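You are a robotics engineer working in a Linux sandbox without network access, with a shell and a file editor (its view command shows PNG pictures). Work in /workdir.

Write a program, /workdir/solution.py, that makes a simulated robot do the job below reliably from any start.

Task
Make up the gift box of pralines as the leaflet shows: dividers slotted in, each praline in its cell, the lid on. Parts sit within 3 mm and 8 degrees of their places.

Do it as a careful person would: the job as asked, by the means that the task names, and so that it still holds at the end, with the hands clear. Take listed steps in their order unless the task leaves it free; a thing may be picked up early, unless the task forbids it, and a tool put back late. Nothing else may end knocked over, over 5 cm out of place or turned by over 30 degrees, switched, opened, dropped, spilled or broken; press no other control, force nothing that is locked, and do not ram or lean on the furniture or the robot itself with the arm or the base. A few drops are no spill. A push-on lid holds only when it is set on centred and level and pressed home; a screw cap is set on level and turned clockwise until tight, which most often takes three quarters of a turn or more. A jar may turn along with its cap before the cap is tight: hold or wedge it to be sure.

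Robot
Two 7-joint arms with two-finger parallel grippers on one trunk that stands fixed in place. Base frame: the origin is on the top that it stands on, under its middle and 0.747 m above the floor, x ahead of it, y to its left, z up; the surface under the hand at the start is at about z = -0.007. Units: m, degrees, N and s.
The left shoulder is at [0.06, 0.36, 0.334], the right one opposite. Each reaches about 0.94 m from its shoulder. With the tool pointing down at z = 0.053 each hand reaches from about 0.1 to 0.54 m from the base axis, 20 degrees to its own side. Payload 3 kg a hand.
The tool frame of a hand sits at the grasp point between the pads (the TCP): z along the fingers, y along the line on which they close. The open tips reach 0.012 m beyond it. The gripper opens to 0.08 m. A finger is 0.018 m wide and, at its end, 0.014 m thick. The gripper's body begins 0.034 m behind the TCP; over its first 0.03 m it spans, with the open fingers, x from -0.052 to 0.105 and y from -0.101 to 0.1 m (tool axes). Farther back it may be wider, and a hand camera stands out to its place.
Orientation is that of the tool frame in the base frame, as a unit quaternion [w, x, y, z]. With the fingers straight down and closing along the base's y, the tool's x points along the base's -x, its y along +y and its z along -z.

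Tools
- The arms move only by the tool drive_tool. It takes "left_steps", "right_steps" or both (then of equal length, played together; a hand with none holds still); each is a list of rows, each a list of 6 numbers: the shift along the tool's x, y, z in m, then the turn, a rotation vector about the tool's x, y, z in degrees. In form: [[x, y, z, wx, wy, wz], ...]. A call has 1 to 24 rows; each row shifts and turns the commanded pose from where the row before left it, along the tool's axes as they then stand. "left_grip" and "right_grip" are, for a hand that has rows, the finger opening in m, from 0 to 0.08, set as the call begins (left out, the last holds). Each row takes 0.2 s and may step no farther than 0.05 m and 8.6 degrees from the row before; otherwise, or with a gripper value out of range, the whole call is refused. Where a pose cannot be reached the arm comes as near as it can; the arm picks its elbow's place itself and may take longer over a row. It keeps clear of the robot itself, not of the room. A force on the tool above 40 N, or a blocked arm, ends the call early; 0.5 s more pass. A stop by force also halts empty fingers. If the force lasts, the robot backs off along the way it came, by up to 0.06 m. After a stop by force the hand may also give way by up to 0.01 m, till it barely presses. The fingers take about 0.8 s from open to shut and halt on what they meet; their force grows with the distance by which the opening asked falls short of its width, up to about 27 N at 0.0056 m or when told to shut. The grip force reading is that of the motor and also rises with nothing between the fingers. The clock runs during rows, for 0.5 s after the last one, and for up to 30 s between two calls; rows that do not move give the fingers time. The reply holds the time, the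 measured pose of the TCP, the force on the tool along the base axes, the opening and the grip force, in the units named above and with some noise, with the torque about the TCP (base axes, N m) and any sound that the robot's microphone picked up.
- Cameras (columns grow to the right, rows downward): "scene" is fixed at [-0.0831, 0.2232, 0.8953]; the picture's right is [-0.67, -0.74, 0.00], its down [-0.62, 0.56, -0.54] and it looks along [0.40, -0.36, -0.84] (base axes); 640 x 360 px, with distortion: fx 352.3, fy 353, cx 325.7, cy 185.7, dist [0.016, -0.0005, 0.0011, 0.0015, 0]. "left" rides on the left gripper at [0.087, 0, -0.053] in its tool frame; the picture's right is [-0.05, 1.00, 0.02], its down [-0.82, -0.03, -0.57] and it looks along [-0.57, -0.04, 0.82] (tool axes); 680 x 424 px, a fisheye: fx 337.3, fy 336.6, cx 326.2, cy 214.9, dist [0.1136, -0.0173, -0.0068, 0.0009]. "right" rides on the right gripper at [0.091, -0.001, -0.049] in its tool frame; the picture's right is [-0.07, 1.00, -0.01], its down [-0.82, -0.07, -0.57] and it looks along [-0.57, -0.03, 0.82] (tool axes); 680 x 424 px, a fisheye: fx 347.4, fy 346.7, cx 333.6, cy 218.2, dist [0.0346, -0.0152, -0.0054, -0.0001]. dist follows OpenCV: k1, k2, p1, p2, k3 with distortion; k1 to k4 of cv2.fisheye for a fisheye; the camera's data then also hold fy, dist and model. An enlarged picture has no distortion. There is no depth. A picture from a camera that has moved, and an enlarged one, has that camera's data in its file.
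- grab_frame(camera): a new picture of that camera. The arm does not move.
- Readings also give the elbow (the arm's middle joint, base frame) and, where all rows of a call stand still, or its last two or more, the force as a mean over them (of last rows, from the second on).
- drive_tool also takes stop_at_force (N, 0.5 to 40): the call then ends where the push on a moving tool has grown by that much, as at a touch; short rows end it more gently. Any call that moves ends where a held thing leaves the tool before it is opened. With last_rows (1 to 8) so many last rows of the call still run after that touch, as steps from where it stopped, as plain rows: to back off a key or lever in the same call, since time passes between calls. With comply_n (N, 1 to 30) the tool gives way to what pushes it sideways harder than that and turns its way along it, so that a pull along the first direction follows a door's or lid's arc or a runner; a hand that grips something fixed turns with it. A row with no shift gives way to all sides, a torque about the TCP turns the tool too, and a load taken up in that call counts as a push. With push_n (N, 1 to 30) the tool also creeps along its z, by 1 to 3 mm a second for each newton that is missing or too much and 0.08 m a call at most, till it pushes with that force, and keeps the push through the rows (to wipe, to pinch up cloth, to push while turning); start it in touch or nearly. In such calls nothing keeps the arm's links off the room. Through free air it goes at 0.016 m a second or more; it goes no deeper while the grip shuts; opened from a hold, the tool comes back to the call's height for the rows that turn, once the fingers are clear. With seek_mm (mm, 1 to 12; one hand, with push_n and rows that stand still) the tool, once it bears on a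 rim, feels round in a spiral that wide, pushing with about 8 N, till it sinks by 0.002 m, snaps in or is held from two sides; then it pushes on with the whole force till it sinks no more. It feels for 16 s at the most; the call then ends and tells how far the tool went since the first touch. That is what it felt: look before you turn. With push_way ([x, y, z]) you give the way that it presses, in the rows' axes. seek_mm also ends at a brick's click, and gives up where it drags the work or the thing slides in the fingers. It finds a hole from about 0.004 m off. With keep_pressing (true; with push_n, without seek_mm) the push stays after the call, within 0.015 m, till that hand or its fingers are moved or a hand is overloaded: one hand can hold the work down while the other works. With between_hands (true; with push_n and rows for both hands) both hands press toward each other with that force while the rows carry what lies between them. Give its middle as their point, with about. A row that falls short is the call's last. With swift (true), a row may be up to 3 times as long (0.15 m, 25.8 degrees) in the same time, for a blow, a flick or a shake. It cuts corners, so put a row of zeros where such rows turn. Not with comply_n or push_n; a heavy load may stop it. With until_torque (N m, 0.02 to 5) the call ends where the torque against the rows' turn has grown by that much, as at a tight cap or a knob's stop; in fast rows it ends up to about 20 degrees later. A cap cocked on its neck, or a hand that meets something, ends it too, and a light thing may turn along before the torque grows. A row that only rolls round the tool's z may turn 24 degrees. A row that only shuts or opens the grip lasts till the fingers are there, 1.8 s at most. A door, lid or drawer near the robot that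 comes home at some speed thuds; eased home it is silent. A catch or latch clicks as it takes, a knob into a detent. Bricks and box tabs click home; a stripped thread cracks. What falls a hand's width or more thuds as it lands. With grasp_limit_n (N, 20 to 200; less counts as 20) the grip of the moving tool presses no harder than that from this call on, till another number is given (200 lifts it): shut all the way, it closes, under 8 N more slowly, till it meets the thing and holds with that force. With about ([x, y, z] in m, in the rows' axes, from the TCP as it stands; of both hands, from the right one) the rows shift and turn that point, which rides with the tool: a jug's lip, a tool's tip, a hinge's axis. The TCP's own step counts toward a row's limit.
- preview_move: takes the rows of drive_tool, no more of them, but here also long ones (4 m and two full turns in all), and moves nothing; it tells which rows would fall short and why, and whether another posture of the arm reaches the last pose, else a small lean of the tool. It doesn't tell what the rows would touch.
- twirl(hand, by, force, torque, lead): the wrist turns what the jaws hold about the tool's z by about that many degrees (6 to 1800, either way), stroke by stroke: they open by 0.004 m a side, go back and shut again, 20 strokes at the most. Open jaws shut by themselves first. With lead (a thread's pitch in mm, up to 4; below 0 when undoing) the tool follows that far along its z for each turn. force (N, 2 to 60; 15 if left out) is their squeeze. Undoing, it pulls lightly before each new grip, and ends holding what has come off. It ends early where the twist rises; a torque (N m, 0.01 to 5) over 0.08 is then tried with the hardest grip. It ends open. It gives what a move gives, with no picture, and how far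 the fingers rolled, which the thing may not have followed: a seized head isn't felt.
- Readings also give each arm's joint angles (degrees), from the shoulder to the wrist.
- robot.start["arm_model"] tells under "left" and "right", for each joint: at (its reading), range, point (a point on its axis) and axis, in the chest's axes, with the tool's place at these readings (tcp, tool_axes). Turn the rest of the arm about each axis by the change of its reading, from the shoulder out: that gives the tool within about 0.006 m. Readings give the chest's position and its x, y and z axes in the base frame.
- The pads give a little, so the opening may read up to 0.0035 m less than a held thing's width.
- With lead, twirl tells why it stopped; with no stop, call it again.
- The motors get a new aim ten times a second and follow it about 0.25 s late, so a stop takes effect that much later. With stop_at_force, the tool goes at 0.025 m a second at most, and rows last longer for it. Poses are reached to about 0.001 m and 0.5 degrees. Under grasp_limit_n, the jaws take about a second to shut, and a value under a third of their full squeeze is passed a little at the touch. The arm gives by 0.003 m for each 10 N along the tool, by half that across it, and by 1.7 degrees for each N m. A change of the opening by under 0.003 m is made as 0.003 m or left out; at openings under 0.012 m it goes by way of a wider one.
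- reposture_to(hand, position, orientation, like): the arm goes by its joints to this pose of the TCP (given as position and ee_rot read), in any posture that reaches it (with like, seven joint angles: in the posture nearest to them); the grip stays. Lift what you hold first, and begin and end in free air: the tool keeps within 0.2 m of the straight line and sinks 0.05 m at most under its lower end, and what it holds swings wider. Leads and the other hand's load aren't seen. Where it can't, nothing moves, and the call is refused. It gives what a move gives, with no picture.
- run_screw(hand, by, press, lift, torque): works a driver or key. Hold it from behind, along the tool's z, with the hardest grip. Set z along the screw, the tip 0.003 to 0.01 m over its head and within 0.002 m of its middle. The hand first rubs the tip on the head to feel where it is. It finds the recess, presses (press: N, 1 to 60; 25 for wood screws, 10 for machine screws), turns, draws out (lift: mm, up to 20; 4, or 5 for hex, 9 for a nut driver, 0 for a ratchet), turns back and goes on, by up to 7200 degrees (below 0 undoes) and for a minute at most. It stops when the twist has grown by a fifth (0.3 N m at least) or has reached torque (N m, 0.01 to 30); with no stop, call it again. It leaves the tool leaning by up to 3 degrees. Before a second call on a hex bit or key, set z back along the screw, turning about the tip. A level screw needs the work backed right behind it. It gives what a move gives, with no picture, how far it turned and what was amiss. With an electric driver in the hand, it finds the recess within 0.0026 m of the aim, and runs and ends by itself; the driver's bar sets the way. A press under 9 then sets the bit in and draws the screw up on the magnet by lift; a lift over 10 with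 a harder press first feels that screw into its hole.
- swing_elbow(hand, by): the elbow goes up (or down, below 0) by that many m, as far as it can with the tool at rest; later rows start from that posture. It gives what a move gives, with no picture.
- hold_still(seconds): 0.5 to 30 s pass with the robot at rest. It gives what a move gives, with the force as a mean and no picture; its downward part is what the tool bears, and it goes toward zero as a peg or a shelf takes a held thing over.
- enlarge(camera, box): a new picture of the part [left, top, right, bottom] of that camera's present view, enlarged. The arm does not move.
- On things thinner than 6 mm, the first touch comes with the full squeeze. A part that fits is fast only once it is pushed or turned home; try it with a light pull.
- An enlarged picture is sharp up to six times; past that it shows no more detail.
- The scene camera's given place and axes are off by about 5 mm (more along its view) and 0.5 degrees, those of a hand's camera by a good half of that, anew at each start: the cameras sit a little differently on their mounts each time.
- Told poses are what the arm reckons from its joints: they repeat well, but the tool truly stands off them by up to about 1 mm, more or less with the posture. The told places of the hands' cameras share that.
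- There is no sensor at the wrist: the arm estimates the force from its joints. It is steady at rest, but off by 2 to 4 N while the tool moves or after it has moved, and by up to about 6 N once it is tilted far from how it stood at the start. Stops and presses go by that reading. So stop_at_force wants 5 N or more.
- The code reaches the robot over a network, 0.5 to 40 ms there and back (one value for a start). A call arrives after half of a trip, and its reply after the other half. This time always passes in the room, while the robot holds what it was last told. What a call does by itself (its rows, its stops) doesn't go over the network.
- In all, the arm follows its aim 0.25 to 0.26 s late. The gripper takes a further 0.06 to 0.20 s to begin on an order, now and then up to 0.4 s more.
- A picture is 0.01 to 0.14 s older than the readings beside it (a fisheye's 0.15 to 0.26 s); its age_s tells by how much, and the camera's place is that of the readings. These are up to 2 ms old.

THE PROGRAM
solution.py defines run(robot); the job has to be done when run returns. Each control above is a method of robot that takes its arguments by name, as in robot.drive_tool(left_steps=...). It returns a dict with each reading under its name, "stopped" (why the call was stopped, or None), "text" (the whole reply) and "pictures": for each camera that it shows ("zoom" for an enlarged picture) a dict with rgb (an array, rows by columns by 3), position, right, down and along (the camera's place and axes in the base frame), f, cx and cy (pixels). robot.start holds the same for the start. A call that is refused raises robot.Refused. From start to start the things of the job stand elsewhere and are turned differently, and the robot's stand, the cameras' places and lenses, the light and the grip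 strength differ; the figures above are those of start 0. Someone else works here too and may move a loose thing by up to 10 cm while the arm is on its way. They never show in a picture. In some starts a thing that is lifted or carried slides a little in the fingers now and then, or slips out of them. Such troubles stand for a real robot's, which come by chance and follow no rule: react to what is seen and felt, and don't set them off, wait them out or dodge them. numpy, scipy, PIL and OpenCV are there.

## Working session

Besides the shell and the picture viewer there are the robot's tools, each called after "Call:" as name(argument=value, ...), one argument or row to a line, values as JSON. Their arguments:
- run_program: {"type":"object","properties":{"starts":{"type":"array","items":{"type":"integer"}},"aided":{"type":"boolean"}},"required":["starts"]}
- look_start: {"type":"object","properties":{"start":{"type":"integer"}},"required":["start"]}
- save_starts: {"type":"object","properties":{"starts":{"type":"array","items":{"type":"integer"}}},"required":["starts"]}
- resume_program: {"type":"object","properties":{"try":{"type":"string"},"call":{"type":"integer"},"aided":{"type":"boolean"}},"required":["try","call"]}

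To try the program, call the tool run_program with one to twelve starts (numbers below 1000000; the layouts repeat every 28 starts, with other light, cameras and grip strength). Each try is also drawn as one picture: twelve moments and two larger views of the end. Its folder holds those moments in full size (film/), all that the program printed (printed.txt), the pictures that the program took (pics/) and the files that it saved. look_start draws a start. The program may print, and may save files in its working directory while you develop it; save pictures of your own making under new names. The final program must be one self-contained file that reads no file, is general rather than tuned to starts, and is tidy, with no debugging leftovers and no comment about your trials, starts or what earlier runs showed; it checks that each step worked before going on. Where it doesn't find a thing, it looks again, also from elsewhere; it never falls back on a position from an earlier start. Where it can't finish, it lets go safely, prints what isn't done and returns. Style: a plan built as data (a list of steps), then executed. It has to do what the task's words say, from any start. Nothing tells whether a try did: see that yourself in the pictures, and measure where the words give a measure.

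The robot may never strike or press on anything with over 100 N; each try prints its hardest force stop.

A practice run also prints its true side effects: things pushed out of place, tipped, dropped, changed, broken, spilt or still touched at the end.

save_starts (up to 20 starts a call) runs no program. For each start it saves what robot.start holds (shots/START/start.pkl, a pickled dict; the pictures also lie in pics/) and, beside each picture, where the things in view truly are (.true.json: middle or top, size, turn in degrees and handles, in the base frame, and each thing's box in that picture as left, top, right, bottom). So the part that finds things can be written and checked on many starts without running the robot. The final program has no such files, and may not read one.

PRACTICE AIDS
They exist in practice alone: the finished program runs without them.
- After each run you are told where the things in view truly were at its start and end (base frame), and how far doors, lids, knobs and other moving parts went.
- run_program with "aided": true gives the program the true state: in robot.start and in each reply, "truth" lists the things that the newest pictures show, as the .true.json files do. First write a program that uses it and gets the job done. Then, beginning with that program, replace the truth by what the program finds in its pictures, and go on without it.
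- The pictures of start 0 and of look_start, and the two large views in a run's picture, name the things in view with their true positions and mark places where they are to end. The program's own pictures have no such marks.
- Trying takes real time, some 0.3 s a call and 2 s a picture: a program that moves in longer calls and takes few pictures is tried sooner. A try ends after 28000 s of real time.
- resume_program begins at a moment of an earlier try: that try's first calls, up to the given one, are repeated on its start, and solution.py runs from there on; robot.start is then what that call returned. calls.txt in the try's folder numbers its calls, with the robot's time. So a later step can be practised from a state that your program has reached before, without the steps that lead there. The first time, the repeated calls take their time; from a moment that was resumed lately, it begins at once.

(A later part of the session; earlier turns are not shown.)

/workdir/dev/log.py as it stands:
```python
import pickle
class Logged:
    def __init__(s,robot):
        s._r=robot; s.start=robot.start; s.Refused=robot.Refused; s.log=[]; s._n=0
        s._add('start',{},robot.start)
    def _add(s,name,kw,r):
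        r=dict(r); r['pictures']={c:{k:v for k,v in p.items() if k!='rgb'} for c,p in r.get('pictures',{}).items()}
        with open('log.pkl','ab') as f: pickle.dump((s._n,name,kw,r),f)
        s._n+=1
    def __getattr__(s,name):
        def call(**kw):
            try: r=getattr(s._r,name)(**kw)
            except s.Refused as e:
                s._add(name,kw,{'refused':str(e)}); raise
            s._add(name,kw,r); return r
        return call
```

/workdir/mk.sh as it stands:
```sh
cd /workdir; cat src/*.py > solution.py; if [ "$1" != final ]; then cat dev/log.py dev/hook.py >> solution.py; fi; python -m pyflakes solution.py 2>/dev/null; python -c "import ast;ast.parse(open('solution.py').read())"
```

View /workdir/v/a.png

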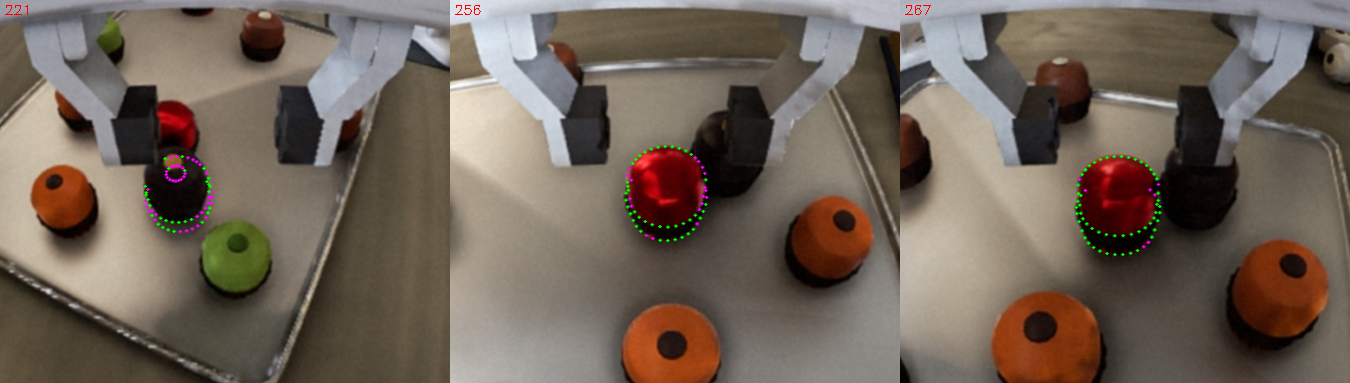

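```bash
cd /workdir; sh mk.sh; wc src/*.py solution.py; ls; ls dev
```

```text
    95    258   2132 src/a_geom.py
    81    478   4020 src/b_shot.py
   156   1073   8094 src/c_track.py
   124    937   6413 src/d_shapes.py
   124    903   6759 src/e_find.py
   189   1452  10266 src/f_arm.py
   127    654   6153 src/g_hand.py
    30    262   1782 src/h_plan.py
   427   2778  23338 src/i_job.py
   192   1088  10015 src/j_recover.py
  1616  10132  82843 solution.py
  3161  20015 161815 total
dbg.txt
dev
mk.sh
pics
runs
shots
solution.py
src
src_bak_029
start0
v
base.py
calls.py
dr.sh
e1.py
e2.py
ed.py
fake.py
fit_box.py
fit_box2.py
fit_pad.py
fit_pral.py
fit_things.py
grips.py
hook.py
j2.py
j3.py
judge.py
kin.py
layouts.pkl
lib.py
log.py
mont.py
noway.pkl
off.py
ov.py
pics.py
pinches.py
probe_body.py
probe_drop.py
probe_fine.py
probe_grip.py
probe_grip2.py
probe_grip3.py
probe_grip4.py
probe_play.py
probe_prev.py
probe_stand.py
prs.pkl
refus.py
rel.py
replay.py
resume.py
survey_probe.py
t1.py
t2.py
t3.py
t_a.py
t_body.py
t_box.py
t_chk.py
t_col.py
t_dry.py
t_gap.py
t_held.py
t_part.py
t_pral.py
t_reach.py
t_stand.py
t_stray.py
t_survey.py
tones.pkl
x.py
y.py
```

```bash
cd /workdir; cat src/j_recover.py src/e_find.py
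```

```text
# ---------------------------------------------------------------- making up for setbacks

# Ways to hold a divider, as (share of the distance to its end, lean); the first leave most room for the other hand.
END_WAYS = [(-1, -17), (1, 40), (-1, -8), (-1, 0), (1, 25), *itertools.product((1, -0.7, 0.7, -0.35, 0.35, 0), (0, 22))]
# Ways to right a praline, as (turn of the hand, its lean as it takes it, its lean as it sets it down).
RIGHTING_WAYS = [(0, 45, -20), (180, -20, 45), (180, -10, 50), (0, 33, -24), (180, 0, 52), (0, 0, 0)]


def end_holds(part, tips, ways):
    end = min(part.body[1, 0] - 0.007, 0.09)
    return [turned(2, turn) @ hold(share * end, tips, lean) for share, lean in ways for turn in (0, 180)]


class Job(Packer):
    def bare_spots(self, part):
        """Level poses on the open table that leave room round a part and lie near the box, the best first."""
        spots = np.array([flat(x, y, self.table, yaw) for x in np.arange(0.26, 0.53, 0.02)
                          for y in np.arange(-0.44, 0.45, 0.02) for yaw in range(0, 360, 20) if np.hypot(x, y) < 0.57])
        lines = spots[:, None, :3, 3] + np.linspace(*part.body[:, :1], 9) * spots[:, None, :3, 0]
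        berths = [(other.pose, [TRAY_BERTH]) for other in self.loose if other.name in FLAVOURS] + [(self.leaflet.pose, [LEAFLET_BERTH])]
        room = np.min([room.clearance(lines) for room in (self.room(self.hand), Room(self.hand.side, REST, self.table, berths))], (0, 2))
        reach = length(spots[:, :3, 3] - SHOULDER * MIRROR[self.hand.side])
        cost = 0.05 * length(spots[:, :2, 3] - [0.38, self.box[1, 3]]) + np.maximum(reach - 0.7, 0) - np.minimum(room - part.body[1, 1], 0.05)
        return spots[np.argsort(cost)[np.arange(100) + np.arange(100) ** 2 // 20]]

    def come_down(self, tool, part):
        """Go down to a pose over the table, and on to a touch unless the part is frail."""
        self.hand.move(raised(tool, 0.025))
        self.hand.move(raised(tool, 0 if part.name in FLAVOURS else -0.004), pace=0.004, stop_at_force=6)

    def set_down(self):
        """Stand what the hand holds on the open table. A divider first settles between loose fingers."""
        hand = self.hand
        tools = self.bare_spots(hand.held) @ hand.grasp
        self.come_down(tools[self.go_over(tools, RISE, 0.1)], hand.held)
        if hand.opening < 0.005:
            hand.grip(hand.opening + 0.0035)
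            hand.grip(0)
        self.let_go()

    def find_stray(self, step):
        """Look for the stray part, however it lies, first where it was last; then measure it from three sides."""
        part = self.stray
        middle = frame(part.body.mean(0))
        screens = [(pose, np.sort(blocks, 1) + [[-1.5 * MM], [1.5 * MM]]) for pose, blocks in self.things(part) if part.name != "lid"]
        for shot, place in self.views([part.pose[:2, 3]], itertools.repeat(0.35)):
            shot.screens += screens
            fit = find_fallen(shot, part, [part.pose @ middle, self.box @ self.seat(step) @ middle], self.table, self.scale, place)
            if merit_of(fit) < 0.4:
                continue
            shots, corners = [], carry(fit.pose @ inverse(middle), corners_of(part.body))
            for side in (0, 1, -1):
                with contextlib.suppress(Setback):
                    shot = self.view(carry(level(fit.pose), (0, 0.09 * side, 0)), 0.24) if side else shot
                    shots.append(self.hand.look_closer(shot, corners, 25))
            fit = best_of(track_fallen(shots, part, fit.pose @ turned(0, roll), self.scale, 3, screens) for roll in (0, 30, -30, 90))
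            if merit_of(fit) > 0.4:
                part.pose = right_way_round(shots, part, fit) @ inverse(middle)
                self.strike_off(part)
                self.loose.append(part)
                return part.pose
        raise Setback(f"the {part.name} was not found again")

    def take_fallen(self, foot, holds):
        """Take the stray part in the first handy hold that leaves room for the fingers, and tell its number."""
        part = self.stray
        gape = part.kind.gape * self.scale
        fingers = np.mgrid[-1:1:7j, -1:1:17j, 0:1:2j].T * [0.009, gape / 2 + 0.014, 0.01]
        clearance = Room(self.hand.side, REST, self.table, self.things(part)).clearance
        roomy = [k for k, grasp in enumerate(holds) if clearance(carry(foot @ grasp, fingers)).min() > 0.001]
        k = roomy[self.send_over([foot @ holds[k] for k in roomy], RISE, 0.6)]
        self.hand.grip(gape)
        self.come_down(foot @ holds[k], part)
        self.close_on(part, holds[k])
        self.hand.in_hand = inverse(foot @ holds[k]) @ part.pose
        self.hand.move(raised(self.hand.aim, RISE), pace=0.01)
        return k

    def hand_over(self):
        """Hold a divider upright by its edges, for the other hand to take it by its faces, if it can get there."""
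        giver, taker, part = self.hand, self.other(self.hand), self.hand.held
        holds, options = end_holds(part, 4 * MM, END_WAYS[:2]), []
        for place in itertools.product((0.3, 0.42), (-0.1, 0.1), (0.22, 0.34), range(0, 360, 30)):
            cost, posture, _ = self.handiest(giver, [flat(*place) @ inverse(giver.in_hand)], 0)
            if posture is not None:
                options.append((cost + self.handiest(taker, flat(*place) @ holds, RISE, beside=posture)[0], posture))
        if not any(cost < 18 and giver.travel(posture, self.room(giver)) for cost, posture in sorted(options, key=lambda option: option[0])[:4]):
            return
        meeting, self.hand = giver.pose @ giver.in_hand, taker
        taker.grip(0.026)
        grasp = holds[self.go_over(meeting @ holds, RISE)]
        taker.move(raised(meeting @ grasp, 0.025), meeting @ grasp, pace=0.005)
        part.pose = meeting
        self.close_on(part, grasp)
        giver.held = None
        giver.grip(0.03)
        giver.move(giver.aim @ frame((0, 0, -RISE)), pace=0.01)
        giver.travel(REST, self.room(giver, taker.posture))

    def right_divider(self):
        part = self.stray
        ridge = flat(*carry(part.pose, part.body.mean(0)), yaw_of(part.pose)) @ turned(1, -np.degrees(np.arcsin(part.pose[2, 0])))
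        lie = inverse(ridge) @ part.pose
        foot = ridge @ frame((0, 0, carry(lie, corners_of(part.body))[:, 2].min()))
        part.pose = ridge @ turned(0, -90 * np.sign(lie[1, 2])) @ frame(-part.body.mean(0))
        self.take_fallen(foot, end_holds(part, 0, END_WAYS))
        if self.hand.opening > 0.011:
            self.hand_over()
        elif lie[2, 2] < 0:
            self.hand.grasp = turned(0, 18) @ self.hand.grasp
        self.set_down()

    def right_praline(self):
        """Turn a praline that lies on its side so far up that it drops onto its foot."""
        part = self.stray
        foot = raised(level(part.pose @ frame((0, 0, 0.02 * self.scale)) @ turned(1, -90)), -0.013)
        turn, _, lean = RIGHTING_WAYS[self.take_fallen(foot, [turned(2, turn) @ hold(0, 0.006, lean) for turn, lean, _ in RIGHTING_WAYS])]
        grasp = turned(2, turn) @ hold(0, 0, lean)
        lowest = carry(grasp @ self.hand.in_hand, np.vstack([SWEET, rings((12.4, 0))]) * self.scale)[:, 2].min()
        self.hand.grasp = raised(grasp, 0.001 - lowest)
        self.set_down()

    def draw_back(self):
        self.hand.pause()
        with contextlib.suppress(Setback):
            if self.hand.held and self.hand.is_holding():
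                self.hand.move(raised(self.hand.aim, np.clip(self.table + 0.09 - self.hand.aim[2, 3], 0, RISE)), pace=0.01)
            else:
                self.let_go()

    def empty_hands(self):
        for hand in self.hands:
            if hand.held:
                self.take_up(hand)
                self.set_down()

    def find_anew(self, name):
        if name not in FLAVOURS:
            return self.find_lid() if name == "lid" else self.find_dividers()
        self.find_pralines(name)
        if all(part.name != name for part in self.loose):
            self.stray = Part(name, flat(*self.tray, self.table), self.scale)

    def recover(self, step, keep_hold):
        """After a setback, look anew at what a step needs, and right what has fallen over."""
        self.draw_back()
        holder = self.hand
        if holder.held and tilt_of(holder.held.pose) < 25 and (keep_hold or self.box_lost):
            with contextlib.suppress(Setback):
                if self.box_lost:
                    self.find_box()
                return self.take_up(holder)
        self.empty_hands()
        if self.box_lost:
            self.find_box()
        if self.stray is None:
            self.find_anew(step.name)
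        for _ in range(4):
            if self.stray is None or tilt_of(self.find_stray(step)) < 25 or step.name == "lid":
                return
            (self.right_praline if step.name in FLAVOURS else self.right_divider)()
        raise Setback(f"the {step.name} does not stand up")

    def carry_out(self, step):
        upset = False
        for attempt in range(8):
            try:
                if upset:
                    self.recover(step, keep_hold=attempt % 2)
                if not self.hand.held:
                    self.pick(step)
                self.place(step)
                if self.check(step, 0.3 * attempt):
                    return
                upset = False
            except Setback as setback:
                print(f"Setback with the {step.name}: {setback}.")
                upset = True
        raise Setback(f"the {step.name} could not be put in its place")


def run(robot):
    job, plan = Job(robot), make_plan()
    try:
        job.survey()
        for step in plan:
            job.carry_out(step)
    except Setback as setback:
        print(f"Stopped, as {setback}. Not done: {', '.join(step.name for step in plan if step not in job.done)}.")
        for ending in (job.draw_back, job.empty_hands, job.let_go):
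            with contextlib.suppress(Setback):
                ending()
# ---------------------------------------------------------------- finding things anew

def merit_of(fit):
    return fit.score * np.sqrt(fit.share)


def best_of(fits):
    return max(fits, key=merit_of, default=Fit(None, 1.0, 0.0, 0.0))


def is_good(fit, score):
    return fit.score > score and fit.share > 0.6


def likely_poses(shot, stencil, z, around, span, yaws=range(0, 180, 4), count=3):
    poses = []
    for _, x, y, yaw in search(shot, stencil, z, around, span, yaws):
        if all(differ(flat(x, y, z, yaw), other, 0.02, 15) for other in poses):
            poses.append(flat(x, y, z, yaw))
    return poses[:count]


def find_flat(shot, stencil, shape, height, table, scale, *scope):
    """The best fit of a level thing anywhere within a span of a place."""
    return best_of(track([shot], shape, raised(guess, -height), scale, [4, 4, 4, 0.3, 0.3, 2, 0.02])
                   for guess in likely_poses(shot, stencil, table + height, *scope))


def find_leaflet(shot, table):
    fits = [track([shot], leaflet_shape, flat(x, y, table, yaw), 1.05, [40, 40, 0, 0, 0, 9, 0.04])
            for x in (0.38, 0.52) for y in np.arange(-0.42, 0.15, 0.09) for yaw in (-72, -93, -115)]
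    fits = sorted(fits, key=lambda fit: -fit.score * fit.share)[:4]
    return best_of(track([shot], leaflet_shape, fit.pose, fit.scale, [15, 15, 3, 0.3, 0.3, 4, 0.07]) for fit in fits)


def round_spots(shot, z, around, span):
    """Places on a level plane that have edges all round at a praline's radius."""
    points, tones, seen = shot.plan(np.subtract(around[:2], span), np.add(around[:2], span), z, 2 * MM)
    slopes = [cv2.Sobel(tones, -1, *axis) for axis in ((1, 0), (0, 1))]
    merit = np.zeros(seen.shape)
    for a in np.radians(np.arange(0, 360, 22.5)):
        step = length(np.cos(a) * slopes[0] + np.sin(a) * slopes[1])
        edge = cv2.dilate(seen * step ** 2 / (step ** 2 + 0.5), np.ones((3, 3)))
        merit += np.roll(edge, np.rint([-6.5 * np.sin(a), -6.5 * np.cos(a)]).astype(int), (0, 1)) / 16
    merit = cv2.GaussianBlur(merit, (0, 0), 1)
    peaks = (merit == cv2.dilate(merit, np.ones((15, 15)))) & (merit > 0.5) & seen
    return points[peaks][np.argsort(-merit[peaks])][:30]


def tone_misses(tones, flavour):
    """How far tones lie from a flavour's in brightness, saturation and hue, in standard deviations."""
    usual = np.array(FLAVOURS[flavour][:3])
    saturation, (c, s) = length(usual[1:]), unit(usual[1:])
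    return (tones - usual) @ [[1, 0, 0], [0, c, -s], [0, s, c]] / [0.2, 0.05 + 0.2 * saturation, 0.035 + 0.06 * saturation]


def flavour_misses(shot, fit):
    """How far a standing praline's colours lie from those of each flavour."""
    shoulder, top = (shot.colour(carry(fit.pose, fit.scale * points))
                     for points in (rings((6.5, 24.8), (9, 23.8), (11, 22.5)), rings((0.7, 26.3), (1.6, 26.3))))
    return length(np.array([[*tone_misses(shoulder, flavour), (top[0] - shoulder[0] - tones[3]) / 0.28] for flavour, tones in FLAVOURS.items()]))


def sight_pralines(shot, floor, scale, around, span):
    """What may be standing pralines: the pose of each, and how sure it is to be of each flavour."""
    fits = [best_of(track([shot], praline_shape(flavour), flat(x, y, floor), scale, [3, 3, 1, 0, 0, 0, 0.01]) for flavour in (None, "cherry"))
            for x, y, _ in round_spots(shot, floor + 12 * MM, around, span)]
    return [(fit.pose, fit.score - 0.07 * flavour_misses(shot, fit)) for fit in fits if fit.share > 0.6]


def deal_flavours(sightings, flavours):
    """Pool the sightings by place and give each of the flavours a place of its own: (flavour, pose, sureness)."""
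    poses, sureness = [], np.zeros((0, len(FLAVOURS)))
    for pose, _ in sorted(sightings, key=lambda sighting: -sighting[1].max()):
        if all(apart(pose, other)[0] > 0.02 for other in poses):
            poses.append(pose)
            sureness = np.vstack([sureness, np.max([sure for other, sure in sightings if apart(pose, other)[0] < 0.01], 0)])
    sureness = sureness[:, [list(FLAVOURS).index(flavour) for flavour in flavours]]
    pairs = zip(*linear_sum_assignment(np.maximum(sureness, 0.42), maximize=True))
    return [(flavours[j], poses[i], sureness[i, j]) for i, j in pairs if sureness[i, j] > 0.42]


def track_fallen(shots, part, pose, scale, slack, screens=()):
    """Fit a part that may lie anyhow; the pose is that of its middle."""
    x, y, z = np.ptp(part.body, axis=0) / (2 * MM)
    turns = np.minimum(np.degrees(slack / np.hypot([y, z, x], [z, x, y])), 20)
    return track(shots, moved(part.kind.shape, frame(-part.kind.body.mean(0))), pose, scale, [slack, slack, slack, *turns, 0], screens)


def colour_match(shot, part, pose):
    """How well the colour round a part's supposed middle suits it: about 1 if it does."""
    if part.name in FLAVOURS:
        tones = np.array(FLAVOURS[part.name][:3])
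        return 1.1 - 0.1 * length((shot.colour(carry(pose, rings((7, 4), (9, 7)))) - tones) / ([0.25, 0.06, 0.1] + np.abs(tones) * [0, 0.2, 0.25]))
    line = np.linspace(*part.body * [0.9, 0, 0], 20)
    return 1.0 if part.name == "lid" else np.clip((shot.colour(carry(pose, line)) @ YELLOW - 0.2) / 0.45, 0, 1.2)


def find_fallen(shot, part, guesses, table, scale, around):
    """The best fit of a part that may lie anyhow, at the guessed poses or anywhere round a place."""
    if part.name in FLAVOURS:
        lies = [np.eye(4), *(turned(2, yaw) @ turned(1, 95) for yaw in range(0, 360, 60))]
        more = [frame(spot) @ lie for spot in round_spots(shot, table + 0.016, around, 0.24)[:10] for lie in lies]
    elif part.name == "lid":
        more = [raised(pose, drop) for pose in likely_poses(shot, LID_STENCIL, table + 0.035, around, 0.15) for drop in (-0.016, -0.004)]
    else:
        half = part.body[1, 0] / MM
        bars = likely_poses(shot, [(-half - 9, half + 9, -15, 15, 0), (-half, half, -6, 6, 1)], table + 0.01, around, 0.24, count=8)
        more = [pose @ turned(0, roll) for pose in bars for roll in (0, 90)]
    fits = [track_fallen([shot], part, guess, scale, 6) for guess in guesses + more]
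    return best_of(fit._replace(score=fit.score * colour_match(shot, part, fit.pose)) for fit in fits)


def right_way_round(shots, part, fit):
    """A divider's outline is the same upside down; its notches tell which way it lies."""
    if "divider" not in part.name:
        return fit.pose
    poses = [fit.pose @ turned(0, roll) for roll in (0, 180)]
    if abs(fit.pose[2, 2]) > 0.85:
        return min(poses, key=tilt_of)
    notches = notch_spots(part.kind.body) * fit.scale - part.body.mean(0)
    return min(poses, key=lambda pose: sum(shot.sample(shot.pixels(carry(pose, notches))).mean(0) @ (YELLOW + 0.3 * BRIGHT) for shot in shots))
```

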